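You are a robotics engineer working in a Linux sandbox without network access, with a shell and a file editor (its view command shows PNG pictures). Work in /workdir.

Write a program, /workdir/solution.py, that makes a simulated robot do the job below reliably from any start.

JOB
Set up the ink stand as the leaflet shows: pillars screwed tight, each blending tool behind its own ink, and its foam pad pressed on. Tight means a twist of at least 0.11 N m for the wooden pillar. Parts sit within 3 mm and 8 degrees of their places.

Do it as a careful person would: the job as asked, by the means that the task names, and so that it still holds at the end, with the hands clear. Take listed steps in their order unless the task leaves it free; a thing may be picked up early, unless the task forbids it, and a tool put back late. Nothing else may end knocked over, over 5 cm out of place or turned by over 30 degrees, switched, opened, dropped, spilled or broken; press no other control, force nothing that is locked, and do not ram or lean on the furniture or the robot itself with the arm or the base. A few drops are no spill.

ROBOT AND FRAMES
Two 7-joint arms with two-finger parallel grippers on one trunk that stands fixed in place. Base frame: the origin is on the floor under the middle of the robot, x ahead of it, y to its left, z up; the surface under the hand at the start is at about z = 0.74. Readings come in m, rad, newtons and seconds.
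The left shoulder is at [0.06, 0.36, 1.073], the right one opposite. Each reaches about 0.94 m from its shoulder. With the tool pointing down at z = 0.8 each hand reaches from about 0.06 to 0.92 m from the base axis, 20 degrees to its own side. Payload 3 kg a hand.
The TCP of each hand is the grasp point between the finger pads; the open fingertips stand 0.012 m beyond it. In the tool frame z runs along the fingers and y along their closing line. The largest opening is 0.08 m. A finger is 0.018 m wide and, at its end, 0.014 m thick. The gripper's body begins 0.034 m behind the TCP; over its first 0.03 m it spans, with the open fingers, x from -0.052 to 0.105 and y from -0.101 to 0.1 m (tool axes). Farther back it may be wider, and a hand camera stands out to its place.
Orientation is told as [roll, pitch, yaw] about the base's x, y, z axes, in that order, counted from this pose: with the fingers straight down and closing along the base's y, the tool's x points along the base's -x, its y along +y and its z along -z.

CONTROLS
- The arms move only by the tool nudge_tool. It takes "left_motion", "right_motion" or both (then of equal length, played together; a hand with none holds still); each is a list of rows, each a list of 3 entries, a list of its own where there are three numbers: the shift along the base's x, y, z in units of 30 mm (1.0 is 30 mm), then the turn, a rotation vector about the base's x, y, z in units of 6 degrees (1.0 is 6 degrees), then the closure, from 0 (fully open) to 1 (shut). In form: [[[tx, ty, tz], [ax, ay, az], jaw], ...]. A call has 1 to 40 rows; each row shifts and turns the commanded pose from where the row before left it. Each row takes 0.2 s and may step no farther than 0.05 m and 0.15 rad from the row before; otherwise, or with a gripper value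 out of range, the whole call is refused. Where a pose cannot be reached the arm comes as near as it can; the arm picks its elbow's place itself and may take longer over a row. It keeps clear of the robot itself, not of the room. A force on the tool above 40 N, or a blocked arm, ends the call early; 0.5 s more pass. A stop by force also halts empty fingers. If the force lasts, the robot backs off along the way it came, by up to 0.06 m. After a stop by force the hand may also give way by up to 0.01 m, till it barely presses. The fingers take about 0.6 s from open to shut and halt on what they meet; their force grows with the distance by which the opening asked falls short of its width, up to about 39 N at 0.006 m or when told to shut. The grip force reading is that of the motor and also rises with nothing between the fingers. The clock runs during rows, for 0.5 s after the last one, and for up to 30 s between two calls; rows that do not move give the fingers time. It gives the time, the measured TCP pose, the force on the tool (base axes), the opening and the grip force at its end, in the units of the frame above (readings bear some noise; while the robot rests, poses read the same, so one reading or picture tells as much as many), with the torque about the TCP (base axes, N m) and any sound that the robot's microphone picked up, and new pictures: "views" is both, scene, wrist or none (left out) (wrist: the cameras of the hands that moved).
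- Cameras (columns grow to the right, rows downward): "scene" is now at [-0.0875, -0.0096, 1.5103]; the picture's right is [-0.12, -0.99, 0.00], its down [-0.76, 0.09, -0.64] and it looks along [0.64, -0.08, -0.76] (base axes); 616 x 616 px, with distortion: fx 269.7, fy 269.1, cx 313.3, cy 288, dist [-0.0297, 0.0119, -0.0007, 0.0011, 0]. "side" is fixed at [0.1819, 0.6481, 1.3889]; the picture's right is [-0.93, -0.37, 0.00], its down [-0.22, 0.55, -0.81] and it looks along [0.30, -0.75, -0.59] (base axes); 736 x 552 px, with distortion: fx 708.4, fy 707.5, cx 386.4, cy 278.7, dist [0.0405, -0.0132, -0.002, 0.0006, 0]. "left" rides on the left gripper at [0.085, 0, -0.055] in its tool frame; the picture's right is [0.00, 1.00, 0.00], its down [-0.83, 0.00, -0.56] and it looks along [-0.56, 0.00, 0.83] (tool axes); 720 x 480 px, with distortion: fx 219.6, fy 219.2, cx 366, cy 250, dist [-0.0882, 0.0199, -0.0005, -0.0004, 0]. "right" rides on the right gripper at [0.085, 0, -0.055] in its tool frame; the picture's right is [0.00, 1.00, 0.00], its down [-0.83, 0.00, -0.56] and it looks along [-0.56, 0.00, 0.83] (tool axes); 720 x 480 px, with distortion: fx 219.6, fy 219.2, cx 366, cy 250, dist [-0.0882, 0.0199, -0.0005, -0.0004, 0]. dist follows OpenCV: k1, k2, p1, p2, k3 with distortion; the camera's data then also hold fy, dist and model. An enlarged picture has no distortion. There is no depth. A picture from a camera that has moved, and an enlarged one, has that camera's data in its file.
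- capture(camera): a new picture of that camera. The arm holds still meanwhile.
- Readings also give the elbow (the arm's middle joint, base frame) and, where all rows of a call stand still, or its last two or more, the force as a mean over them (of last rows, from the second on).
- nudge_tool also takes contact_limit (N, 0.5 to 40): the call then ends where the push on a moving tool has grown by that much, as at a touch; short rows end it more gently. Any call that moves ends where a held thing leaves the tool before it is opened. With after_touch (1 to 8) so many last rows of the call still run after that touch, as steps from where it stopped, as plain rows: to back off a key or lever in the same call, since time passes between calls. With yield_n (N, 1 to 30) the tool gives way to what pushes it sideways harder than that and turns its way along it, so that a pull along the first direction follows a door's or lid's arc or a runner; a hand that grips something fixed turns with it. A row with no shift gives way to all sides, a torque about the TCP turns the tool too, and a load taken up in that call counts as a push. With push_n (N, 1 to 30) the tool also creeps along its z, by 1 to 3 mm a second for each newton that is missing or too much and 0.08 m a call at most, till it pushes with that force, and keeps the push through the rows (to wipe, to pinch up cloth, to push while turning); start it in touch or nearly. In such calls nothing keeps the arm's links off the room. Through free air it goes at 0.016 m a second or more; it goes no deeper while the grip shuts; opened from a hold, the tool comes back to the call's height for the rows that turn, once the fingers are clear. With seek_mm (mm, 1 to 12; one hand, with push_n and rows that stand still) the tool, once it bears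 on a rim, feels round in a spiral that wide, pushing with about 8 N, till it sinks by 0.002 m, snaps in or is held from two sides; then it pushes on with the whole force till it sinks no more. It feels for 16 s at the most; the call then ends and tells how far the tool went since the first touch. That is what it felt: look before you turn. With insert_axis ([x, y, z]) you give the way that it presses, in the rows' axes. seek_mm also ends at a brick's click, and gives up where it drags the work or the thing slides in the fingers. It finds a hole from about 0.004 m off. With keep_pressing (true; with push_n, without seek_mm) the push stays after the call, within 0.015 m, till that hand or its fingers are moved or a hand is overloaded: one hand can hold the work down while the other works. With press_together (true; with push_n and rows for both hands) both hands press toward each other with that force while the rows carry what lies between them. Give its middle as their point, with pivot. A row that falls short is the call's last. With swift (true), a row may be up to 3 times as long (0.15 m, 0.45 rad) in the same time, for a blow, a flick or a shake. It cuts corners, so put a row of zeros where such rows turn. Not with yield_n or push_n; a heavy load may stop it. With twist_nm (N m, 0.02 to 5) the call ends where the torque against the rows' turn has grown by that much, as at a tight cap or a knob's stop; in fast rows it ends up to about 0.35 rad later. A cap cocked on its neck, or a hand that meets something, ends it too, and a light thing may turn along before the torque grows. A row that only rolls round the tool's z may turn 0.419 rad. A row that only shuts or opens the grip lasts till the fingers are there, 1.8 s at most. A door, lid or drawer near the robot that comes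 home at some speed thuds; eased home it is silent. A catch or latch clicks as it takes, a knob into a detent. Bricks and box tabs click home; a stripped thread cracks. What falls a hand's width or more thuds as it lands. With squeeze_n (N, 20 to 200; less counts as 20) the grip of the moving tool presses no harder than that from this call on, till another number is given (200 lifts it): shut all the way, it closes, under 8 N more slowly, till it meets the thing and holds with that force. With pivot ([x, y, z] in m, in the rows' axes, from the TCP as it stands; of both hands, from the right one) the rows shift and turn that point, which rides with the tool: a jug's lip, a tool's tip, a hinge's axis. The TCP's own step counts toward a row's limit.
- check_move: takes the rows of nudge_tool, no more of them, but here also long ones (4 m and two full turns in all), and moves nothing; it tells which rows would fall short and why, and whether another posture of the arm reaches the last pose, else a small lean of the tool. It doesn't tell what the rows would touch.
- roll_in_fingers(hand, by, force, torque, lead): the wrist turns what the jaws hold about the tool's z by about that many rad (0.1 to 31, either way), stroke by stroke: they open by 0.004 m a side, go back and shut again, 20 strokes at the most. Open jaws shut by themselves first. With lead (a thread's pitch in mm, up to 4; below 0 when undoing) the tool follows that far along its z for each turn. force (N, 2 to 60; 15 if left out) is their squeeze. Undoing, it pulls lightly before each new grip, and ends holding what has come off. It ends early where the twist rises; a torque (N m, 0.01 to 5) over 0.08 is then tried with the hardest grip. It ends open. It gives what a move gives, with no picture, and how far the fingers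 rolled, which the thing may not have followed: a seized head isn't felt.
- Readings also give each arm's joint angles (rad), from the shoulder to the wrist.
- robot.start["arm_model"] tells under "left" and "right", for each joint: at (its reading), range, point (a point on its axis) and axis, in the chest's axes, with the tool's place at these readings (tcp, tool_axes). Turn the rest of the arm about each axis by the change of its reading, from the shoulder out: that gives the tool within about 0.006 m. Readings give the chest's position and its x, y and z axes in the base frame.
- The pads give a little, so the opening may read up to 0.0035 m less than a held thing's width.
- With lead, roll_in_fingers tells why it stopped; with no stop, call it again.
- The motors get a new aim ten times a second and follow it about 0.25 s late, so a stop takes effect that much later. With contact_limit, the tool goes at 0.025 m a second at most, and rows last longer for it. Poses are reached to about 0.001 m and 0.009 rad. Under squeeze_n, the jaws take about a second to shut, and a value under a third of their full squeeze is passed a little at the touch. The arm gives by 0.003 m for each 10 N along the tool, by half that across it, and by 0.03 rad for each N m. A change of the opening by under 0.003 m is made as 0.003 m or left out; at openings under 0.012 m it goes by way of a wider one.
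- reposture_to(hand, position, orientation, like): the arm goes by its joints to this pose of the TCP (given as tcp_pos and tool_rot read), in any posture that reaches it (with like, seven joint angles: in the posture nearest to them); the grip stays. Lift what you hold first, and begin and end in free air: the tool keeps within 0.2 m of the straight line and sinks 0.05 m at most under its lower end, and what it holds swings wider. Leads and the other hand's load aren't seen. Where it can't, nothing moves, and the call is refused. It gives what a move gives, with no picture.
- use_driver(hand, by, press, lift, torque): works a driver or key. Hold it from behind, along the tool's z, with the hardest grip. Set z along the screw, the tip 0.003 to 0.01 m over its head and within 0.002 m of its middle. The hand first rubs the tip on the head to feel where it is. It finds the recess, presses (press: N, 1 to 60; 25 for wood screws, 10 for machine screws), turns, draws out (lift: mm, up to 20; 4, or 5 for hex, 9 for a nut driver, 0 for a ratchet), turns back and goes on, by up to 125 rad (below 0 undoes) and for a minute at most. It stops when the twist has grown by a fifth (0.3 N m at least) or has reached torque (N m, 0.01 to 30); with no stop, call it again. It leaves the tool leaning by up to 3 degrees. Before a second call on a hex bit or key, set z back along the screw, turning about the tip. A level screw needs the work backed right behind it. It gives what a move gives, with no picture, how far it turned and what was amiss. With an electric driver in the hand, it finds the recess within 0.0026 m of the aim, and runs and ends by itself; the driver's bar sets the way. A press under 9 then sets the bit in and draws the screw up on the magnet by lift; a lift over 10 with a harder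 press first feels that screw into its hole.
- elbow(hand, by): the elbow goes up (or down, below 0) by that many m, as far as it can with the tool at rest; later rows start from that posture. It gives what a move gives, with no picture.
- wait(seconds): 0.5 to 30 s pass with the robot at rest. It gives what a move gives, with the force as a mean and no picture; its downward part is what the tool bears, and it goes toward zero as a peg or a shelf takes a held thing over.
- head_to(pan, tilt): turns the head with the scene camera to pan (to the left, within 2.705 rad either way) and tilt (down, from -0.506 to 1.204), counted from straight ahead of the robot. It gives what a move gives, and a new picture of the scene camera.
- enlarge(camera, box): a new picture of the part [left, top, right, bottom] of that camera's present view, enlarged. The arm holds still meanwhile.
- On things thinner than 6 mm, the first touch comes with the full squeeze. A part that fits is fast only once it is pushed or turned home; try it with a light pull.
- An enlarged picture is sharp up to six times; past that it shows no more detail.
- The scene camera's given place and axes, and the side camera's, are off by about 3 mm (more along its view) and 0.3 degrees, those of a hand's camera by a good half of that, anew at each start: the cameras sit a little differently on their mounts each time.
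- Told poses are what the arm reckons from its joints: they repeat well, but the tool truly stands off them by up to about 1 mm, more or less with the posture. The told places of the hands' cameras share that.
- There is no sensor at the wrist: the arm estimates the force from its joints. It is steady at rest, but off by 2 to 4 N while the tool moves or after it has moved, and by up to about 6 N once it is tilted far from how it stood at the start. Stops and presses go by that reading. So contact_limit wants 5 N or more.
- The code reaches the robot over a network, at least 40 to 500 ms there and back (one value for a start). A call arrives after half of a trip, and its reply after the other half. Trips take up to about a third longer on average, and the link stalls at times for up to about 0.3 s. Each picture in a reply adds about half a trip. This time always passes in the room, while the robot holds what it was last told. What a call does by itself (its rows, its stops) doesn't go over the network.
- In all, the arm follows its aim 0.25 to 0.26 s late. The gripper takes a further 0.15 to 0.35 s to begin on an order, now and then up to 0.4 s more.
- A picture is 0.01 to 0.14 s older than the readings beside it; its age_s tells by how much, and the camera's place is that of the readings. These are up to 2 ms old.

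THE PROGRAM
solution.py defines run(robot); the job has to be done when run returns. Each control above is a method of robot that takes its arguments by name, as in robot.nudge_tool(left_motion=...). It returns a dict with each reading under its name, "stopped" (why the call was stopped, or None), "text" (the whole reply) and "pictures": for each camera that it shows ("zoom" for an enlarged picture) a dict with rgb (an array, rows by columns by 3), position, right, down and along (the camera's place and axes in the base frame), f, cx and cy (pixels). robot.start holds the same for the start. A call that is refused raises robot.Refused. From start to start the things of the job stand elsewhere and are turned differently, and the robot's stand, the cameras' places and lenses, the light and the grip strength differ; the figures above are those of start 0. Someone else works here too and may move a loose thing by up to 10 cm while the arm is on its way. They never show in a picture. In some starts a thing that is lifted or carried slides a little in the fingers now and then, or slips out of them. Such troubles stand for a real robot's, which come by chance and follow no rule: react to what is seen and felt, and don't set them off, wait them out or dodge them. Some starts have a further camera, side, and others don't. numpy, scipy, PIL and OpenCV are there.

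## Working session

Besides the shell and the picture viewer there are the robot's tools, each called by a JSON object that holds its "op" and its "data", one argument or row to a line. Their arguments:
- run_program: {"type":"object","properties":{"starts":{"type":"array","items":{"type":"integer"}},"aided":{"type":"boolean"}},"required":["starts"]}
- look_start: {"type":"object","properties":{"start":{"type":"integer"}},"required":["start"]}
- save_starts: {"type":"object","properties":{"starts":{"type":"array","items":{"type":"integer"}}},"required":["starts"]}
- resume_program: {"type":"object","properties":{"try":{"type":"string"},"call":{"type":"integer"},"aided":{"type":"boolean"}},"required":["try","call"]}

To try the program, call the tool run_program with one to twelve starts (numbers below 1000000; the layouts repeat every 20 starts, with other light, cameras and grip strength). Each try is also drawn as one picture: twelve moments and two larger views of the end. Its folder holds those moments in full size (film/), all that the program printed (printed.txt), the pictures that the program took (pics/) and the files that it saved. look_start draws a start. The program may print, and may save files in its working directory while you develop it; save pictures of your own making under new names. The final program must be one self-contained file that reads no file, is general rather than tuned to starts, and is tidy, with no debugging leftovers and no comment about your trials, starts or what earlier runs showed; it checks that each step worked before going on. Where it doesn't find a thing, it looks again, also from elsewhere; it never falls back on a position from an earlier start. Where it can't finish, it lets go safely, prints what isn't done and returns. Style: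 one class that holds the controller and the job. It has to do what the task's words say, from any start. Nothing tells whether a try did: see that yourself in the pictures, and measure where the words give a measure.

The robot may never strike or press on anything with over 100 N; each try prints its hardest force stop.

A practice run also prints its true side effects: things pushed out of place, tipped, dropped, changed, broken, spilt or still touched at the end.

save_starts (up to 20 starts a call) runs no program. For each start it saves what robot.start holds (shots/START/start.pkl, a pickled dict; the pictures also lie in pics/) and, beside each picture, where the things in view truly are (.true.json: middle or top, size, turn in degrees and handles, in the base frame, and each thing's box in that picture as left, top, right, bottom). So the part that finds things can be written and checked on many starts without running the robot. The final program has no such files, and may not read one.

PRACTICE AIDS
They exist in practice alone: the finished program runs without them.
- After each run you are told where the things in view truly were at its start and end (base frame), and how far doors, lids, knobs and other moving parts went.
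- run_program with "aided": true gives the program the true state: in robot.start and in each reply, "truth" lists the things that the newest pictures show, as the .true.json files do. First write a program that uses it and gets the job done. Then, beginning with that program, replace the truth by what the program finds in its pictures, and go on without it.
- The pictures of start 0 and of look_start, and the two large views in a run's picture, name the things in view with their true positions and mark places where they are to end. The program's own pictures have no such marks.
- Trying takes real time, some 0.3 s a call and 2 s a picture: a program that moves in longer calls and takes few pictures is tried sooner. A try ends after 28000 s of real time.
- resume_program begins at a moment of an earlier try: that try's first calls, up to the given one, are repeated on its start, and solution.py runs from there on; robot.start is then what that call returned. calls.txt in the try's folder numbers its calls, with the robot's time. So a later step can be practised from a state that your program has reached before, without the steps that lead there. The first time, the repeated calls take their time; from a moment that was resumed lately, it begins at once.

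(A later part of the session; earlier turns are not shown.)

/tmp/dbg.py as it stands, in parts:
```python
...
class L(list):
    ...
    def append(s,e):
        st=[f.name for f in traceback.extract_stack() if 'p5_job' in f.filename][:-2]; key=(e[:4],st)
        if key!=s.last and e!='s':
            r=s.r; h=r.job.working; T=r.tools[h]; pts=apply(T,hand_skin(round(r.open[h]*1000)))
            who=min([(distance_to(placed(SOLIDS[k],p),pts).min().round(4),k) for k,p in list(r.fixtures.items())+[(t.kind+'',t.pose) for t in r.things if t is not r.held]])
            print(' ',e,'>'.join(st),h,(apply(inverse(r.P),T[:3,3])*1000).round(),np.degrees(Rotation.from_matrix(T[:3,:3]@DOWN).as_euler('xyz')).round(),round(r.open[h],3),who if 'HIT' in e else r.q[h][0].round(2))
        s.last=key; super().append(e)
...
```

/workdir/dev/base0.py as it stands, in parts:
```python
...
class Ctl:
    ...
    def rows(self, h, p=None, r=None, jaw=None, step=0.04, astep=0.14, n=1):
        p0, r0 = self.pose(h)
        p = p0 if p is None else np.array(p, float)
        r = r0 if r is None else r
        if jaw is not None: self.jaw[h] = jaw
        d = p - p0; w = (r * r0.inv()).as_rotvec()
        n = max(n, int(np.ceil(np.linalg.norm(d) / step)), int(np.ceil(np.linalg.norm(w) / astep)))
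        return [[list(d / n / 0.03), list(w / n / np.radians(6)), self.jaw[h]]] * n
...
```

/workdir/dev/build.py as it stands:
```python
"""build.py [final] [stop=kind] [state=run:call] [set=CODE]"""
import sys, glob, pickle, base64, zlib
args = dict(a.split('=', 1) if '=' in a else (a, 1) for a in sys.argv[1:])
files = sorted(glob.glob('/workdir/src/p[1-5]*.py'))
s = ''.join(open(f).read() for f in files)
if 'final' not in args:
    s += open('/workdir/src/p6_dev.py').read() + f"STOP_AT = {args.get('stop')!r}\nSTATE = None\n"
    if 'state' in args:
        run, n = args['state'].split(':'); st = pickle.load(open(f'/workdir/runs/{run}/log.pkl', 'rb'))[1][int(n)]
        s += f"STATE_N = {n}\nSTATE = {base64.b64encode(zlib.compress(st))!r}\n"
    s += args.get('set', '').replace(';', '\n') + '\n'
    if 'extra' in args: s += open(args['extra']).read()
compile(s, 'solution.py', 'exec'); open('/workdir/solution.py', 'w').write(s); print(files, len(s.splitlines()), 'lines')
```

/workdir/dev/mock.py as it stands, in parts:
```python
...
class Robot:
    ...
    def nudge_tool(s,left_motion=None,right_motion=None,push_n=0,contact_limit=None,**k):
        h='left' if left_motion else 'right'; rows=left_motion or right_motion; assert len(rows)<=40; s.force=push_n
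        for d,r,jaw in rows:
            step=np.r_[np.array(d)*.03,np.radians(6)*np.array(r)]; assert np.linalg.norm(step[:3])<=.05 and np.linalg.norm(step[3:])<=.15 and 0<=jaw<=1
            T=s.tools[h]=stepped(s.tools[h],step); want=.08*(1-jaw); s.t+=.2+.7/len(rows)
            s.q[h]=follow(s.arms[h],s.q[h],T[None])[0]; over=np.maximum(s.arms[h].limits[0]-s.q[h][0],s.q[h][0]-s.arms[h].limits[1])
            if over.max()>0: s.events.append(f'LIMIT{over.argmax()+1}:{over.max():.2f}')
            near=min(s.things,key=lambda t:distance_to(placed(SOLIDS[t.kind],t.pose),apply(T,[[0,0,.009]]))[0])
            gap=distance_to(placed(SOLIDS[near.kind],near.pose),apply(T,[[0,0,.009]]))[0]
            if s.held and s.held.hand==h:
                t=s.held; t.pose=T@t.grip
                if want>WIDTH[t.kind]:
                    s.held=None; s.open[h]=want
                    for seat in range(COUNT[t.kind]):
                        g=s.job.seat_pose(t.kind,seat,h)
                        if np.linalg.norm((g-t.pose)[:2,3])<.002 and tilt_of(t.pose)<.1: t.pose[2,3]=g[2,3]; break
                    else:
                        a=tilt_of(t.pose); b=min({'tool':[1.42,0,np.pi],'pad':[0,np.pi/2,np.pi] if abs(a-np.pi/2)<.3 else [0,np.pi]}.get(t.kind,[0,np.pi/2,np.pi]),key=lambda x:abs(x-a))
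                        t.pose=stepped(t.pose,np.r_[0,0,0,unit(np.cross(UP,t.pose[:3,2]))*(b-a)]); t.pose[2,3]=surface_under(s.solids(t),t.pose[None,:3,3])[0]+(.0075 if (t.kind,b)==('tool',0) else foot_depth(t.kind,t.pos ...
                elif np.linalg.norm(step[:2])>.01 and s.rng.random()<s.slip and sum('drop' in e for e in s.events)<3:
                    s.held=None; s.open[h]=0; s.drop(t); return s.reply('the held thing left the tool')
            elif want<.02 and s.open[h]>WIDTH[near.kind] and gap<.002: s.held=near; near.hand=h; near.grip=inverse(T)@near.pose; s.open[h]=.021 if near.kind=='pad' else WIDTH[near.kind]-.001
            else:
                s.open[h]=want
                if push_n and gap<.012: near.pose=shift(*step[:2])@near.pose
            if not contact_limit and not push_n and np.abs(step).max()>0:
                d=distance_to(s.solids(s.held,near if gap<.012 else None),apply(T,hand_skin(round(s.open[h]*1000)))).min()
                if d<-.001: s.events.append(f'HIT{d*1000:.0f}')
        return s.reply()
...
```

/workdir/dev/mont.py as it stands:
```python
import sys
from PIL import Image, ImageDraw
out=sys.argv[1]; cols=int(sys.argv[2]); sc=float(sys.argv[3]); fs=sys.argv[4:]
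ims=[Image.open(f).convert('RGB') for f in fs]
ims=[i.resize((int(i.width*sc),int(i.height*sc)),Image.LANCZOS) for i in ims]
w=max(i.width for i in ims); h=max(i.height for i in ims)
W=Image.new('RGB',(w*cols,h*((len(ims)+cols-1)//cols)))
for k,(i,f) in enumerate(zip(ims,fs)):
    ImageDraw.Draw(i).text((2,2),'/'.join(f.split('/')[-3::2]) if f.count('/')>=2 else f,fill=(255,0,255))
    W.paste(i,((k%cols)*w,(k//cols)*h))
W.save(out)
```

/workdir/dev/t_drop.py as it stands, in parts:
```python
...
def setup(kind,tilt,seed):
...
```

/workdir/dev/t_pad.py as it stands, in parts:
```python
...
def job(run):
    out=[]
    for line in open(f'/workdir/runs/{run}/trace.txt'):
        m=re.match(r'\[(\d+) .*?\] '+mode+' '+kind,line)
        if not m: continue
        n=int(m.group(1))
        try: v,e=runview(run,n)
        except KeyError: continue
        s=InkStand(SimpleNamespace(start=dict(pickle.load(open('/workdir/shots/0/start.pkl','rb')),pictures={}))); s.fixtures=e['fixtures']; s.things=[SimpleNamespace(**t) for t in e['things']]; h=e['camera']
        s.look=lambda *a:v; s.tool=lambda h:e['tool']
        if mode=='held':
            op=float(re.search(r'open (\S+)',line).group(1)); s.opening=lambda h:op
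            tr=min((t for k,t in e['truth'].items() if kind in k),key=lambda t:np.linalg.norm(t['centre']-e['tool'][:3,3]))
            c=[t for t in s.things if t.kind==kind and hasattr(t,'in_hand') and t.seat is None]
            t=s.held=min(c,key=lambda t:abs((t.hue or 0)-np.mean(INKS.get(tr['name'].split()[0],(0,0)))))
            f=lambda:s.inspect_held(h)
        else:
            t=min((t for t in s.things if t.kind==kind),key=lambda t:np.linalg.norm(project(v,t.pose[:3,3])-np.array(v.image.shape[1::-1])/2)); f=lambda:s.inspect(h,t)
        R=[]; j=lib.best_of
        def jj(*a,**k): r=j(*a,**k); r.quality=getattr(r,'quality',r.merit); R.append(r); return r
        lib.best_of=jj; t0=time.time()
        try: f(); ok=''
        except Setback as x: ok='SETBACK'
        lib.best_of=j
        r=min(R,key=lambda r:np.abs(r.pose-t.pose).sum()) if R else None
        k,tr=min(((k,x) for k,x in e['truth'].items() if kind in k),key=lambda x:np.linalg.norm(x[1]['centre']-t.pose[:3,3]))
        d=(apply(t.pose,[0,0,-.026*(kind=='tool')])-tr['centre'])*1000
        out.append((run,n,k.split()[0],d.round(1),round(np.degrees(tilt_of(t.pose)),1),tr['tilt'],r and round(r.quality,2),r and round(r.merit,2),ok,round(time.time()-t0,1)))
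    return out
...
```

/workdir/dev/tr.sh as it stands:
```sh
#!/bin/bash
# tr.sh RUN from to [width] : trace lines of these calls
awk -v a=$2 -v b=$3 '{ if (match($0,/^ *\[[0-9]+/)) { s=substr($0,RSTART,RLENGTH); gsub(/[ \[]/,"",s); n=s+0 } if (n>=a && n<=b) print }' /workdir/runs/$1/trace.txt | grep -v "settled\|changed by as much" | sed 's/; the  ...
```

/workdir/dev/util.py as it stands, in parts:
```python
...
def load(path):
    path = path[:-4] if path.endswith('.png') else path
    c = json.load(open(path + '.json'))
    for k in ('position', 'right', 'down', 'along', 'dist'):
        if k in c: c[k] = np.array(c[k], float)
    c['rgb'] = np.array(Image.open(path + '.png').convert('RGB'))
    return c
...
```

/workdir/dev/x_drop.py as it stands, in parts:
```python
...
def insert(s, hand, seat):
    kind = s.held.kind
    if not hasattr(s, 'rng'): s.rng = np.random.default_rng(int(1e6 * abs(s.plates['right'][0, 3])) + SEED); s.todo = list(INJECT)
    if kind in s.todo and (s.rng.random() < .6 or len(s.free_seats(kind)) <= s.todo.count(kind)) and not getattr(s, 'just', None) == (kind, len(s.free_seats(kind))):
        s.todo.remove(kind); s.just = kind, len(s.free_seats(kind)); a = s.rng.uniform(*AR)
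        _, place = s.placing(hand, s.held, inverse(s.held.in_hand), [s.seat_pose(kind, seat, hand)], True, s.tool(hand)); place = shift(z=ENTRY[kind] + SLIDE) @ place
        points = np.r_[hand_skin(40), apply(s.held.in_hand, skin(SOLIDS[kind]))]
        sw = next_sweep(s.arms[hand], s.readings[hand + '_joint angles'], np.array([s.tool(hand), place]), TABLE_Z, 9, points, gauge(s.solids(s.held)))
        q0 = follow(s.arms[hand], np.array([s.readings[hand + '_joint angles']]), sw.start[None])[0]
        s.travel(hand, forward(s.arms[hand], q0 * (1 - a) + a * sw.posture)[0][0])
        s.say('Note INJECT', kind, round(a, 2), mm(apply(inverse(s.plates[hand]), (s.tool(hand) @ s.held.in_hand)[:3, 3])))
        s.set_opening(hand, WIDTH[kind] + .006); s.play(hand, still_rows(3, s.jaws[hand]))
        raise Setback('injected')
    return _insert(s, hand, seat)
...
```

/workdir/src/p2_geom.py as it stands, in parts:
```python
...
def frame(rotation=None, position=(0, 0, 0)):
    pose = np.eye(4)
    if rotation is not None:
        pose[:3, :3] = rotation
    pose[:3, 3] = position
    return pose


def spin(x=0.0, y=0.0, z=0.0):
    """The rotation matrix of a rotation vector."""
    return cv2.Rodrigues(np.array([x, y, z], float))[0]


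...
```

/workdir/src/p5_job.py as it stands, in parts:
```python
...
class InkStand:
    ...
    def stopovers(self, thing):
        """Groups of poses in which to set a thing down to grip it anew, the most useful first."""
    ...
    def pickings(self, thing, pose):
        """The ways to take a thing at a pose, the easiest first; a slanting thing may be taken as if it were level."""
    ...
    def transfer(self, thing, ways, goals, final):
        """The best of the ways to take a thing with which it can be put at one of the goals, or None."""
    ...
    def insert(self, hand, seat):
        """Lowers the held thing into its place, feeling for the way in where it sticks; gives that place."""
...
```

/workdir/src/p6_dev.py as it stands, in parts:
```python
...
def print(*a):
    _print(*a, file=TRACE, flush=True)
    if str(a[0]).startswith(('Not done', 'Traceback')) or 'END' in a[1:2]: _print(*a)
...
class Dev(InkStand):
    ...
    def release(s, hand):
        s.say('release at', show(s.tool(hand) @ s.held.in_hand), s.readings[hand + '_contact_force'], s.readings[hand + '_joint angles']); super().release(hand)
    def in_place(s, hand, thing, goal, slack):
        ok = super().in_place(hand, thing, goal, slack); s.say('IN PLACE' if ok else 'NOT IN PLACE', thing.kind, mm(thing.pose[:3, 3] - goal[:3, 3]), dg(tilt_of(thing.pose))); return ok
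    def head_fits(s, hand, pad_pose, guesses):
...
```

```bash
cd /workdir; export OMP_NUM_THREADS=1; sed -n 36,66p src/p2_geom.py; cat > /tmp/t3.py <<'E'
import sys; sys.path.insert(0,'/workdir/dev')
from t_drop import *
r,j,me=setup('tool',np.pi,2)
for p in ([.146,-.007,-.0105],[.104,.02,-.0105],[-.1,0,-.0105]):
    j.me.pose=r.P@frame(spin(y=np.pi),p); t=time.time(); ways=j.pickings(j.me,j.me.pose)
    print(p,round(time.time()-t,1),[(w.hand[0],round(w.cost,1),round(np.degrees(np.arccos(-w.grip[2,2]))),round(w.grip[2,3],3)) for w in ways])
    for i,g in enumerate(j.stopovers(j.me)):
        t=time.time(); x=j.transfer(j.me,ways,g,False); print(i,int(x is not None),round(time.time()-t,1),end=' | ')
        if x or time.time()-t>20: break
    print()
E
timeout 300 python /tmp/t3.py | cut -c1-600
```

```text
def swing(start, end):
    """The rotation vector of the shortest turn from one direction to another."""
    axis = np.cross(start, end)
    return unit(axis) * np.arctan2(np.linalg.norm(axis), np.dot(start, end))


def tilt_of(pose):
    return float(np.arccos(np.clip(pose[2, 2], -1, 1)))


def levelled(pose, limit=0.07):
    """The pose without its tilt, where that is small enough to be ignored."""
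    return stepped(pose, np.r_[0, 0, 0, swing(pose[:3, 2], UP)]) if tilt_of(pose) < limit else pose


def difference(pose, other):
    """The shift and the rotation vector that lead from other to pose."""
    turn = Rotation.from_matrix(pose[:3, :3] @ inverse(other[:3, :3])).as_rotvec()
    return np.r_[pose[:3, 3] - other[:3, 3], turn]


def stepped(pose, step):
    return frame(spin(*step[3:]) @ pose[:3, :3], pose[:3, 3] + step[:3])


def apart(pose, other):
    return float(np.linalg.norm(pose[:3, 3] - other[:3, 3]))


[0.146, -0.007, -0.0105] 0.9 [('r', np.float64(6.7), 150, np.float64(-0.052)), ('l', np.float64(7.3), 150, np.float64(-0.052))]
0 0 0.0 | 1 0 0.0 | 2 0 0.0 | 3 0 0.0 | 4 0 0.0 | 5 0 0.0 | 6 0 0.0 | 7 0 0.0 | 8 0 0.0 | 9 0 0.0 | 10 0 0.0 | 11 0 0.1 | 12 0 0.0 | 13 0 0.0 | 14 0 0.0 | 15 0 0.0 | 16 1 0.0 | 
[0.104, 0.02, -0.0105] 1.0 [('l', np.float64(7.1), 150, np.float64(-0.052)), ('l', np.float64(7.2), 150, np.float64(-0.052)), ('r', np.float64(8.0), 150, np.float64(-0.052)), ('r', np.float64(8.1), 150, np.float64(-0.052)), ('r', np.float64(10.2), 135, np.float64(-0.051)), ('r', np.float64(10.3), 135, np.float64(-0.051))]
0 1 0.1 | 
[-0.1, 0, -0.0105] 0.9 [('r', np.float64(5.6), 150, np.float64(-0.052)), ('r', np.float64(5.7), 135, np.float64(-0.051)), ('r', np.float64(5.9), 135, np.float64(-0.051)), ('r', np.float64(6.0), 150, np.float64(-0.052)), ('r', np.float64(6.1), 110, np.float64(-0.048)), ('l', np.float64(6.3), 150, np.float64(-0.052)), ('l', np.float64(6.3), 135, np.float64(-0.051)), ('l', np.float64(6.4), 135, np.float64(-0.051)), ('l', np.float64(6.7), 110, np.float64(-0.048)), ('l', np.float64(6.8), 150, np.float64(-0.052))]
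0 1 0.2 | 
```

```bash
cd /workdir; python dev/build.py stop=pad extra=dev/x_drop.py set='SEED=0;AR=(.15,1.0);INJECT=["tool"]*5;MOST_SETBACKS=7'
```

```text
['/workdir/src/p1_head.py', '/workdir/src/p2_geom.py', '/workdir/src/p3_vision.py', '/workdir/src/p4_find.py', '/workdir/src/p4b_hand.py', '/workdir/src/p5_job.py'] 1898 lines
```

{"op": "run_program", "data": {
  "starts": [41,43,47,49],
  "aided": true
}}

```text
start 41: the program ran to its end; ended at 1953 s after 792 calls; force stops 0; side effects: none; picture: runs/045_start41/film.png
truly, at the start (base frame, m): five hole rail middle [0.655, -0.03, 0.764], turned -90.0 degrees; brown ink cube middle [0.422, -0.095, 0.76], turned 153.0 degrees; brown blending tool middle [0.59, 0.225, 0.793], turned -90.0 degrees; brown foam pad middle [0.505, 0.24, 0.755], turned -90.0 degrees; blue ink cube middle [0.552, -0.304, 0.76], turned 82.0 degrees; blue blending tool middle [0.65, 0.2, 0.793], turned -90.0 degrees; blue foam pad middle [0.435, 0.27, 0.755], turned -90.0 degrees; green ink cube middle [0.574, -0.36, 0.76], turned 72.0 degrees; green blending tool middle [0.65, 0.25, 0.793], turned -90.0 degrees; green foam pad middle [0.505, 0.3, 0.755], turned -90.0 degrees; red ink cube middle [0.384, -0.329, 0.756], turned -60.0 degrees; red blending tool middle [0.59, 0.275, 0.793], turned -90.0 degrees; red foam pad middle [0.435, 0.21, 0.755], turned -90.0 degrees; yellow ink cube middle [0.628, -0.278, 0.76], turned 105.0 degrees; yellow blending tool middle [0.65, 0.3, 0.793], turned -90.0 degrees; yellow foam pad middle [0.505, 0.18, 0.755], turned -90.0 degrees
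truly, at the end (base frame, m): five hole rail middle [0.555, -0.03, 0.838], turned -90.0 degrees; brown ink cube middle [0.494, 0.058, 0.771], turned 90.0 degrees; brown blending tool middle [0.555, 0.058, 0.824], turned -120.0 degrees; brown foam pad middle [0.505, 0.24, 0.755], turned -90.0 degrees; blue ink cube middle [0.493, 0.014, 0.771], turned 90.0 degrees; blue blending tool middle [0.555, 0.014, 0.824], turned -94.0 degrees; blue foam pad middle [0.435, 0.27, 0.755], turned -90.0 degrees; green ink cube middle [0.493, -0.03, 0.771], turned 90.0 degrees; green blending tool middle [0.593, 0.069, 0.771], turned -73.0 degrees; green foam pad middle [0.505, 0.3, 0.755], turned -90.0 degrees; red ink cube middle [0.493, -0.075, 0.771], turned 91.0 degrees; red blending tool middle [0.555, -0.074, 0.824], turned -90.0 degrees; red foam pad middle [0.435, 0.21, 0.755], turned -90.0 degrees; yellow ink cube middle [0.493, -0.118, 0.771], turned 90.0 degrees; yellow blending tool middle [0.555, -0.118, 0.824], turned -174.0 degrees; yellow foam pad middle [0.505, 0.18, 0.755], turned -90.0 degrees
Not done: 1 of 5 tools are not in place.
Not done: 5 of 5 pads are not in place.
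[791 1952s cpu751] END ['tool', 'pad']
[792 1952s cpu751] END true errors {'rail': [0.4], 'cube': [1.0, 0.0, 0.0, 1.0, 0.0], 'tool': [0.1, 0.1, 218.5, 0.1, 0.1], 'pad': [217.4, 302.6, 350.8, 326.6, 320.9]}

start 43: the program ran to its end; ended at 1910 s after 840 calls; force stops 0; side effects: none; picture: runs/045_start43/film.png
truly, at the start (base frame, m): five hole rail middle [0.655, 0.02, 0.764], turned -90.0 degrees; brown ink cube middle [0.409, 0.081, 0.76], turned 151.0 degrees; brown blending tool middle [0.59, 0.275, 0.793], turned -90.0 degrees; brown foam pad middle [0.505, 0.29, 0.755], turned -90.0 degrees; blue ink cube middle [0.381, 0.006, 0.755], turned -84.0 degrees; blue blending tool middle [0.65, 0.25, 0.793], turned -90.0 degrees; blue foam pad middle [0.435, 0.32, 0.755], turned -90.0 degrees; green ink cube middle [0.384, -0.145, 0.757], turned 52.0 degrees; green blending tool middle [0.65, 0.3, 0.793], turned -90.0 degrees; green foam pad middle [0.514, 0.359, 0.755], turned 73.0 degrees; red ink cube middle [0.676, -0.341, 0.76], turned 54.0 degrees; red blending tool middle [0.59, 0.325, 0.793], turned -90.0 degrees; red foam pad middle [0.426, 0.272, 0.755], turned -15.0 degrees; yellow ink cube middle [0.558, -0.319, 0.76], turned -147.0 degrees; yellow blending tool middle [0.65, 0.35, 0.793], turned -90.0 degrees; yellow foam pad middle [0.505, 0.23, 0.755], turned -90.0 degrees
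truly, at the end (base frame, m): five hole rail middle [0.524, 0.014, 0.814], turned -76.0 degrees; brown ink cube middle [0.492, 0.108, 0.771], turned 90.0 degrees; brown blending tool middle [0.552, 0.126, 0.779], turned -51.0 degrees; brown foam pad middle [0.505, 0.29, 0.755], turned -90.0 degrees; blue ink cube middle [0.492, 0.065, 0.771], turned 90.0 degrees; blue blending tool middle [0.742, 0.093, 0.752], turned -177.0 degrees; blue foam pad middle [0.435, 0.32, 0.755], turned -90.0 degrees; green ink cube middle [0.492, 0.02, 0.771], turned -180.0 degrees; green blending tool middle [0.584, 0.084, 0.774], turned -85.0 degrees; green foam pad middle [0.514, 0.359, 0.755], turned 73.0 degrees; red ink cube middle [0.492, -0.024, 0.771], turned 0.0 degrees; red blending tool middle [0.524, -0.018, 0.804], turned -102.0 degrees; red foam pad middle [0.426, 0.272, 0.755], turned -15.0 degrees; yellow ink cube middle [0.492, -0.067, 0.771], turned 90.0 degrees; yellow blending tool middle [0.547, -0.071, 0.819], turned -80.0 degrees; yellow foam pad middle [0.505, 0.23, 0.755], turned -90.0 degrees
Not done: 2 of 5 tools are not in place.
Not done: 5 of 5 pads are not in place.
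[839 1910s cpu937] END ['tool', 'pad']
[840 1910s cpu937] END true errors {'rail': [139.9], 'cube': [1.0, 1.4, 1.0, 1.0, 1.4], 'tool': [148.5, 302.4, 186.2, 137.3, 109.8], 'pad': [217.4, 302.6, 358.1, 340.4, 320.9]}

start 47: the program ran to its end; ended at 1691 s after 781 calls; force stops 0; side effects: none; picture: runs/045_start47/film.png
truly, at the start (base frame, m): five hole rail middle [0.555, -0.08, 0.764], turned -90.0 degrees; brown ink cube middle [0.337, -0.292, 0.76], turned 170.0 degrees; brown blending tool middle [0.49, 0.175, 0.793], turned -90.0 degrees; brown foam pad middle [0.422, 0.185, 0.755], turned 116.0 degrees; blue ink cube middle [0.324, -0.055, 0.76], turned -167.0 degrees; blue blending tool middle [0.55, 0.15, 0.793], turned -90.0 degrees; blue foam pad middle [0.335, 0.22, 0.755], turned -90.0 degrees; green ink cube middle [0.485, -0.463, 0.755], turned 90.0 degrees; green blending tool middle [0.55, 0.2, 0.793], turned -90.0 degrees; green foam pad middle [0.405, 0.25, 0.755], turned -90.0 degrees; red ink cube middle [0.299, -0.111, 0.76], turned -18.0 degrees; red blending tool middle [0.49, 0.225, 0.793], turned -90.0 degrees; red foam pad middle [0.335, 0.16, 0.755], turned -90.0 degrees; yellow ink cube middle [0.362, -0.44, 0.76], turned 57.0 degrees; yellow blending tool middle [0.55, 0.25, 0.793], turned -90.0 degrees; yellow foam pad middle [0.417, 0.117, 0.755], turned 77.0 degrees
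truly, at the end (base frame, m): five hole rail middle [0.455, -0.081, 0.838], turned -90.0 degrees; brown ink cube middle [0.394, 0.008, 0.771], turned 0.0 degrees; brown blending tool middle [0.455, 0.007, 0.824], turned -75.0 degrees; brown foam pad middle [0.422, 0.185, 0.755], turned 116.0 degrees; blue ink cube middle [0.394, -0.037, 0.771], turned -90.0 degrees; blue blending tool middle [0.623, -0.051, 0.752], turned 154.0 degrees; blue foam pad middle [0.335, 0.22, 0.755], turned -90.0 degrees; green ink cube middle [0.394, -0.08, 0.771], turned 180.0 degrees; green blending tool middle [0.455, -0.081, 0.824], turned -90.0 degrees; green foam pad middle [0.405, 0.25, 0.755], turned -90.0 degrees; red ink cube middle [0.393, -0.124, 0.771], turned -1.0 degrees; red blending tool middle [0.548, 0.053, 0.762], turned -49.0 degrees; red foam pad middle [0.335, 0.16, 0.755], turned -90.0 degrees; yellow ink cube middle [0.393, -0.168, 0.771], turned 180.0 degrees; yellow blending tool middle [0.456, -0.168, 0.824], turned -111.0 degrees; yellow foam pad middle [0.417, 0.117, 0.755], turned 77.0 degrees
Not done: 2 of 5 tools are not in place.
Not done: 5 of 5 pads are not in place.
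[780 1691s cpu945] END ['tool', 'pad']
[781 1691s cpu945] END true errors {'rail': [1.1], 'cube': [1.0, 1.4, 1.0, 0.0, 0.0], 'tool': [1.0, 283.4, 1.0, 309.3, 1.0], 'pad': [209.9, 302.6, 350.8, 326.6, 307.1]}

start 49: the program ran to its end; ended at 2019 s after 917 calls; force stops 0; side effects: none; picture: runs/045_start49/film.png
truly, at the start (base frame, m): five hole rail middle [0.655, 0.02, 0.764], turned -90.0 degrees; brown ink cube middle [0.382, -0.106, 0.755], turned 176.0 degrees; brown blending tool middle [0.59, 0.275, 0.793], turned -90.0 degrees; brown foam pad middle [0.488, 0.292, 0.755], turned -171.0 degrees; blue ink cube middle [0.43, 0.073, 0.76], turned -84.0 degrees; blue blending tool middle [0.65, 0.25, 0.793], turned -90.0 degrees; blue foam pad middle [0.435, 0.32, 0.755], turned -90.0 degrees; green ink cube middle [0.639, -0.336, 0.76], turned 19.0 degrees; green blending tool middle [0.65, 0.3, 0.793], turned -90.0 degrees; green foam pad middle [0.505, 0.35, 0.755], turned -90.0 degrees; red ink cube middle [0.536, -0.242, 0.76], turned -134.0 degrees; red blending tool middle [0.59, 0.325, 0.793], turned -90.0 degrees; red foam pad middle [0.435, 0.26, 0.755], turned -90.0 degrees; yellow ink cube middle [0.439, -0.309, 0.76], turned -10.0 degrees; yellow blending tool middle [0.65, 0.35, 0.793], turned -90.0 degrees; yellow foam pad middle [0.487, 0.242, 0.755], turned 102.0 degrees
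truly, at the end (base frame, m): five hole rail middle [0.554, 0.019, 0.838], turned -90.0 degrees; brown ink cube middle [0.492, 0.108, 0.771], turned 0.0 degrees; brown blending tool middle [0.554, 0.108, 0.824], turned -90.0 degrees; brown foam pad middle [0.488, 0.292, 0.755], turned -171.0 degrees; blue ink cube middle [0.493, 0.064, 0.771], turned -90.0 degrees; blue blending tool middle [0.554, 0.063, 0.824], turned -138.0 degrees; blue foam pad middle [0.435, 0.32, 0.755], turned -90.0 degrees; green ink cube middle [0.493, 0.02, 0.771], turned 0.0 degrees; green blending tool middle [0.555, 0.019, 0.824], turned 10.0 degrees; green foam pad middle [0.505, 0.35, 0.755], turned -90.0 degrees; red ink cube middle [0.492, -0.024, 0.771], turned -178.0 degrees; red blending tool middle [0.597, 0.122, 0.771], turned -109.0 degrees; red foam pad middle [0.435, 0.26, 0.755], turned -90.0 degrees; yellow ink cube middle [0.493, -0.068, 0.771], turned -90.0 degrees; yellow blending tool middle [0.554, -0.068, 0.824], turned -120.0 degrees; yellow foam pad middle [0.487, 0.242, 0.755], turned 102.0 degrees
Not done: 1 of 5 tools are not in place.
Not done: 5 of 5 pads are not in place.
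[916 2019s cpu1172] END ['tool', 'pad']
[917 2019s cpu1172] END true errors {'rail': [1.5], 'cube': [1.0, 0.0, 0.0, 1.0, 0.0], 'tool': [1.0, 1.4, 1.0, 260.9, 1.0], 'pad': [223.6, 302.6, 350.8, 326.6, 335.2]}
```

```bash
cd /workdir; cat > dev/ev2.py <<'E'
"""ev2.py RUN kind [max] : short story of the recoveries, in the plate's frame"""
import sys,re,pickle,numpy as np
run,kind=sys.argv[1:3]; L=open(f'/workdir/runs/{run}/trace.txt').read().splitlines(); out=[]; on=False; n=0
P=np.array(eval(re.search(r'cal \w+ (\[.*?\])','\n'.join(L)).group(1))) if any(' cal ' in l for l in L) else np.zeros(3)
def rel(m): return str((np.array(eval(m))-P).round().astype(int).tolist()).replace(' ','')
for l in L:
    m=re.match(r' *\[(\d+)',l); n=int(m.group(1)) if m else n
    if 'INJECT' in l or 'left the tool' in l: on=True
    if not on: continue
    if 'INJECT' in l: out.append(f'\n{n} INJ '+l.split('INJECT')[1].strip().replace(' ',''))
    elif l.startswith('     '+kind) and not l.endswith(' t0') or l.startswith('     '+kind) and float(l.split()[1])<.75:
        m=re.match(r' +\w+ ([\d.]+) \S+ (\[.*?\]) tilt ([\d.]+) yaw (\S+).*?err (\[.*?\]) t(\d+)',l)
        if m: out.append(f'saw{rel(m.group(2))}t{float(m.group(3)):.0f}m{m.group(1)}'+(f'(err{np.linalg.norm(eval(m.group(5))):.0f},t{m.group(6)})' if np.linalg.norm(eval(m.group(5)))>4 else ''))
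    elif 'Note P' in l or 'Note D' in l: out.append(f'{n}'+re.sub(r'.*Note (\w+) \w+ \w+ .* by \[(-?\d+)\.\d, (-?\d+).*',r'\1(\2,\3)',l))
    elif l.startswith('Setback') and 'injected' not in l and 'shoved' not in l: out.append('!'+re.sub(r'the |Setback: |can be found and gripped|;.*','',l)[:34])
    elif 'release at' in l: m=re.search(r'at (\[.*?\]) tilt ([\d.]+)',l); out.append(f'{n}rel{rel(m.group(1))}t{float(m.group(2)):.0f}')
    elif 'NOT IN' in l: out.append('NOTIN')
    elif 'IN PLACE' in l: out.append('OK'); on=False
    elif 'stopped' in l and 'as much' not in l: out.append(f'{n}STOP '+l.split('stopped')[-1][:60])
print('==',run,' '.join(out)[:int(sys.argv[3]) if len(sys.argv)>3 else 2500])
E
for r in 41 43 47 49; do python dev/ev2.py 045_start$r tool; done
```

```text
== 045_start41 
324 INJ tool0.41[82.0,165.3,176.4] 380rel[30,-45,82]t0 OK 
399 INJ tool0.55[90.8,120.8,174.8] 453rel[30,87,82]t0 OK 
468 INJ tool0.27[107.0,176.0,175.5] 519rel[30,43,82]t0 OK 
538 INJ tool0.91[52.3,-53.3,175.4] saw[137,-15,-3]t83m0.85 598rel[30,-88,94]t0 OK
== 045_start43 
298 INJ tool0.94[38.6,-22.8,174.8] 351rel[30,87,82]t0 OK 
365 INJ tool0.78[62.0,57.2,250.2] saw[81,57,-12]t17m0.57(err45,t107) 422rel[29,-45,82]t0 OK 
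437 INJ tool0.37[126.3,171.8,174.5] saw[141,190,21]t82m0.57(err23,t0) 490rel[29,-88,82]t0 OK 
505 INJ tool0.8[54.9,78.6,176.2] saw[86,57,-1]t102m0.82 saw[139,29,-4]t83m0.81(err6,t93) !rail is not where it was 567rel[86,57,10]t105 saw[138,29,-3]t85m0.79(err5,t93) saw[114,72,0]t67m0.72(err10,t93) 608DRAG(19,16) saw[144,39,-3]t92m0.83 saw[-27,72,55]t2m0.75(err12,t23) !rail is not where it was 668rel[-25,75,56]t21 saw[85,60,0]t101m0.84 saw[13,-88,78]t16m0.81 !rail is not where it was 723rel[84,60,-1]t104 saw[-4,-33,63]t16m0.86 saw[145,37,-3]t83m0.83(err6,t93) 770DRAG(33,-37) saw[150,42,-3]t96m0.83 saw[-5,-32,62]t16m0.79 824DRAG(49,-8)
== 045_start47 
288 INJ tool0.46[87.3,151.0,183.2] saw[152,149,-1]t80m0.8 339rel[32,-2,82]t0 OK 
353 INJ tool0.84[40.5,113.2,174.8] saw[150,148,-1]t79m0.79 404rel[33,-89,82]t0 OK 
418 INJ tool0.38[98.9,157.3,224.7] saw[130,115,-2]t94m0.81 saw[121,188,-1]t92m0.6(err15,t80) 466rel[30,88,82]t0 OK 
542 INJ tool0.73[60.4,101.5,178.9] saw[126,115,-2]t79m0.82 saw[144,185,-2]t79m0.82 584DRAG(50,-2) saw[148,102,-2]t93m0.81 saw[146,185,-3]t79m0.72 630PUSH(39,-42) saw[145,185,-1]t80m0.75 saw[-30,0,13]t164m0.63(err59,t0) !tool is not where it was saw[144,184,-1]t80m0.78 saw[213,49,-12]t81m0.74 719DRAG(33,-36) saw[154,166,-3]t82m0.85 saw[213,49,-12]t81m0.77 765DRAG(11,-48)
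== 045_start49 110STOP  in row 4 (right hand): the held thing left the tool [0.6552 !stopped in row 4 (right hand): hel 112rel[130,-298,40]t0 162rel[31,-128,36]t0 166STOP : the twist at the wrist rose to the torque asked for OK 
310 INJ tool0.84[54.1,40.2,174.9] saw[110,41,-12]t179m0.84 365rel[30,90,81]t0 OK 
379 INJ tool0.39[80.9,171.7,177.4] saw[110,42,-11]t179m0.81 430rel[29,45,82]t0 OK 
444 INJ tool0.25[77.0,115.5,188.4] saw[80,115,-14]t2m0.61(err45,t58) saw[53,95,9]t164m0.59(err33,t0) 498rel[29,-87,82]t0 OK 
608 INJ tool0.23[101.2,-173.6,192.3] saw[101,-165,-2]t81m0.87 saw[81,116,-18]t16m0.63(err48,t58) 660rel[141,-219,-2]t81 685rel[29,0,94]t0 OK
```

```bash
cd /workdir; sed -i 's/out.append(.OK.); on=False/out.append("OK")/' dev/ev2.py; python dev/ev2.py 045_start41 tool | tail -1;  python dev/ev2.py 045_start49 tool | tail -3; bash dev/tr.sh 045_start43 536 568 190 | grep -v "^     pad"; python dev/mont.py /tmp/m.png 2 0.5 $(for r in 41 43 47 49; do ls runs/045_start$r/pics/*_zoom.png | sort -V | tail -$([ $r = 47 ] && echo 3 || echo 2) | head -1; done)
```

```text
538 INJ tool0.91[52.3,-53.3,175.4] saw[137,-15,-3]t83m0.85 598rel[30,-88,94]t0 OK !no tool  !no tool  !no tool  saw[-30,71,35]t1m0.64(err78,t0) !tool is not where it was !no tool  !no tool  !no tool 
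379 INJ tool0.39[80.9,171.7,177.4] saw[110,42,-11]t179m0.81 430rel[29,45,82]t0 OK 
444 INJ tool0.25[77.0,115.5,188.4] saw[80,115,-14]t2m0.61(err45,t58) saw[53,95,9]t164m0.59(err33,t0) 498rel[29,-87,82]t0 OK !tool is not where it was saw[111,41,-12]t179m0.84 saw[79,114,-12]t18m0.69(err41,t58) 554rel[140,-219,-2]t109 !tool is not where it was saw[137,-228,-3]t81m0.86 
608 INJ tool0.23[101.2,-173.6,192.3] saw[101,-165,-2]t81m0.87 saw[81,116,-18]t16m0.63(err48,t58) 660rel[141,-219,-2]t81 685rel[29,0,94]t0 OK !no tool  saw[44,-148,2]t16m0.69(err97,t0) !tool is not where it was saw[81,117,-12]t17m0.66(err42,t58) 763DRAG(49,4) saw[32,15,136]t18m0.59(err58,t0) !tool is not where it was saw[44,-148,1]t16m0.62(err98,t0) !tool is not where it was saw[82,115,-11]t18m0.59(err42,t58) !tool is not where it was saw[80,112,-12]t16m0.62(err42,t58) !tool is not where it was
[538 1181s] survey [95.0 278.6 44.0]
     tool 0.82 119 [610.9 77.2 766.9] tilt 102.3 yaw 156.5 | green err [0.5 -0.9 -1.5] t107
     tool 0.81 224 [664.1 48.8 764.7] tilt 83.1 yaw -73.7 | blue err [1.7 -2.4 -5.4] t93
[538 1181s] ADVANCE tool
[538 1181s] plan tool 2 left cost 5.6 final True open 0.042 pick [613.2 77.2 770.2] rpy [0.0 -36.3 -179.8] place [557.7 22.2 863.7] rpy [-0.1 66.0 44.9]
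[547 1226s] inspect tool 0.91 122 [611.5 76.7 767.1] tilt 104.4 yaw 121.9 | green err [1.3 -1.5 -0.5] t107
[547 1226s] plan tool 2 left cost 5.2 final True open 0.042 pick [614.0 76.7 770.2] rpy [0.0 -38.4 -179.5] place [557.7 22.2 863.7] rpy [-0.1 66.0 44.9]
[557 1244s] held tool [0.53 0.81] open 0.0288 change [5.2 0.1 -1.8] [0.0 0.7 0.0] | green err [-16.9 -13.6 -2.8] t47
Setback: the rail is not where it was
[564 1258s] held tool [0.76 0.81] open 0.0288 change [-0.6 -0.0 -0.2] [0.0 2.5 0.0] | green err [4.0 -3.7 14.9] t69
[567 1262s] release at [611.5 76.4 778.6] tilt 104.6 yaw 113.8 [-1.9 0.0 0.0] [0.37 1.126 0.086 1.03 0.096 1.707 -2.705]
```

View /tmp/m.png

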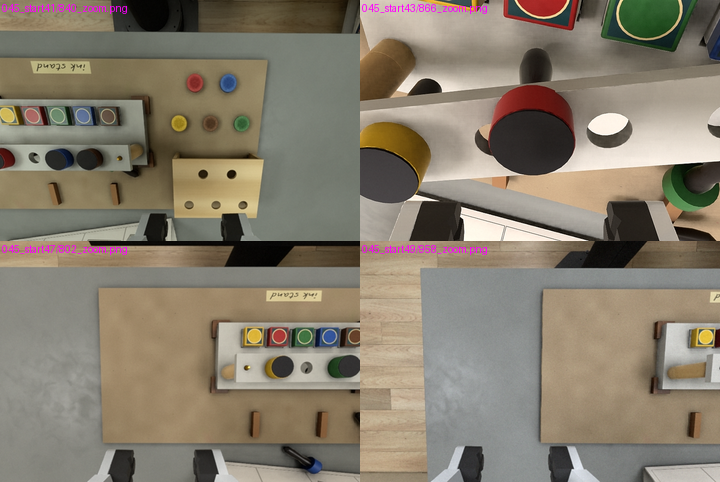

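```bash
cd /workdir; bash dev/tr.sh 045_start41 324 435 150 | grep -v "^     pad\|inspect\|plan\|seat\|held\|IN PL"; python - <<'E'
import pickle
log,_=pickle.load(open('runs/045_start43/log.pkl','rb'))
for n in sorted(log):
    if 530<=n<=575:
        T=log[n]['truth']; print(n,log[n]['camera'],(log[n]['tool'][:3,3]*1000).round(),[(T[k]['centre'],T[k]['tilt']) for k in ('five hole rail','green blending tool','brown blending tool')])
E
sed -n 539,558p runs/045_start43/calls.txt | tr '\n' ';'
```

```text
[324 838s] Note INJECT tool 0.41 [82.0 165.3 176.4]
  [325] SOUND thud
Setback: injected
[357 892s] survey [95.7 278.1 44.0]
     tool 0.88 7 [605.9 137.2 808.8] tilt 1.3 yaw 0.0 | red err [-0.6 -0.6 -0.2] t0
     tool 0.87 79 [649.6 250.7 818.9] tilt 1.8 yaw 0.0 | green err [0.3 0.2 -0.1] t0
     tool 0.86 28 [589.8 225.1 818.9] tilt 0.8 yaw 0.0 | brown err [-0.2 0.5 -0.1] t0
     tool 0.85 231 [650.1 200.5 819.4] tilt 1.8 yaw 0.0 | blue err [-0.4 1.2 0.4] t0
     tool 0.81 41 [650.0 300.6 817.4] tilt 2.6 yaw -0.0 | yellow err [-0.8 -0.3 -1.6] t0
[357 892s] ADVANCE tool
[380 966s] release at [554.7 -74.6 849.9] tilt 0.4 yaw -0.4 [0.8 0.0 1.9] [0.527 0.387 -0.002 2.15 -0.016 0.599 -0.506]
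[383 969s] ADVANCE tool
[399 1003s] Note INJECT tool 0.55 [90.8 120.8 174.8]
  [400] SOUND thud
Setback: injected
[432 1054s] survey [95.1 278.4 44.0]
     tool 0.88 27 [588.9 225.6 817.4] tilt 1.0 yaw 0.0 | brown err [-1.0 1.1 -1.6] t0
     tool 0.84 228 [649.6 200.4 818.9] tilt 1.4 yaw -0.0 | blue err [-1.1 0.5 -0.1] t0
     tool 0.84 41 [648.2 300.2 818.9] tilt 0.9 yaw 0.0 | yellow err [-1.9 -0.2 -0.1] t0
[432 1054s] ADVANCE tool
530 right [631. -40. 988.] [([0.555, 0.02, 0.838], 0), ([0.585, 0.078, 0.774], 107), ([0.554, 0.108, 0.824], 0)]
534 right [ 568. -220.  999.] [([0.555, 0.02, 0.838], 0), ([0.585, 0.078, 0.774], 107), ([0.554, 0.108, 0.824], 0)]
538 right [ 630. -400.  988.] [([0.555, 0.02, 0.838], 0), ([0.585, 0.078, 0.774], 107), ([0.554, 0.108, 0.824], 0)]
547 left [614.  77. 806.] [([0.555, 0.02, 0.838], 0), ([0.585, 0.078, 0.774], 107), ([0.554, 0.108, 0.824], 0)]
557 left [552.  18. 942.] [([0.528, 0.015, 0.817], 11), ([0.572, 0.034, 0.922], 47), ([0.51, 0.1, 0.8], 22)]
564 left [609.  77. 798.] [([0.528, 0.015, 0.817], 11), ([0.582, 0.081, 0.785], 69), ([0.509, 0.1, 0.8], 23)]
574 left [569.  80. 999.] [([0.528, 0.015, 0.817], 11), ([0.585, 0.083, 0.774], 107), ([0.509, 0.1, 0.8], 23)]
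539 1212.5 s nudge_tool;540 1215.0 s reposture_to;541 1216.2 s nudge_tool;542 1217.7 s nudge_tool;543 1220.3 s reposture_to;544 1221.4 s nudge_tool;545 1223.9 s reposture_to;546 1225.8 s nudge_tool;547 1226.0 s enlarge;548 1228.9 s nudge_tool;549 1231.2 s nudge_tool;550 1233.3 s nudge_tool;551 1234.8 s nudge_tool;552 1236.6 s nudge_tool;553 1239.0 s reposture_to;554 1240.2 s nudge_tool;555 1242.5 s reposture_to;556 1243.6 s nudge_tool;557 1243.9 s enlarge;558 1245.6 s nudge_tool;
```

```bash
cd /workdir
python - <<'E'
import glob,re,os
n=0;rows=[];st=set()
for d in sorted(glob.glob('runs/0*')):
    r=int(d[5:8])
    if r<12 or r in (24,25,26,29,30,32,33,34,35,39,41,42,43): continue
    f=d+'/trace.txt' if os.path.exists(d+'/trace.txt') else d+'/printed.txt'
    if not os.path.exists(f): continue
    n+=1; kind='?'; L=open(f).read().splitlines()
    for i,l in enumerate(L):
        m=re.search(r'ADVANCE (\w+)',l)
        if m: kind=m.group(1)
        if l.startswith('Setback') and ('left the tool' in l or 'not in the fingers' in l) :
            rows.append((d[5:],kind,'lift' if 'in row' in l else 'sweep' if 'left the' in l else 'empty')); st.add(d)
print(n,'starts;',len(st),'with slips')
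print('; '.join(' '.join(r).replace('_start','_') for r in rows))
E
```

```text
97 starts; 23 with slips
014_4 pillar lift; 014_6 pillar lift; 014_6 rail lift; 019_28 rail sweep; 021_25 pillar lift; 021_27 cube lift; 022_45 ? lift; 022_45 ? empty; 023_21 rail empty; 023_26 pillar lift; 023_31 pillar lift; 023_31 pillar lift; 023_31 rail lift; 027_56 cube sweep; 027_56 cube sweep; 028_62 pad lift; 028_68 cube empty; 028_68 cube empty; 028_68 cube empty; 028_68 cube empty; 028_68 cube empty; 028_68 cube empty; 028_68 cube empty; 028_68 cube empty; 028_68 cube empty; 031_64 pillar lift; 031_65 pillar lift; 031_65 rail empty; 031_65 rail empty; 031_65 rail empty; 031_65 rail empty; 031_65 rail empty; 036_70 ? lift; 036_73 ? lift; 037_85 ? lift; 037_86 ? sweep; 037_86 ? sweep; 038_80 ? lift; 040_75 cube lift; 040_86 cube lift; 040_86 cube sweep; 040_89 tool lift; 040_89 tool sweep; 045_49 pillar lift
```

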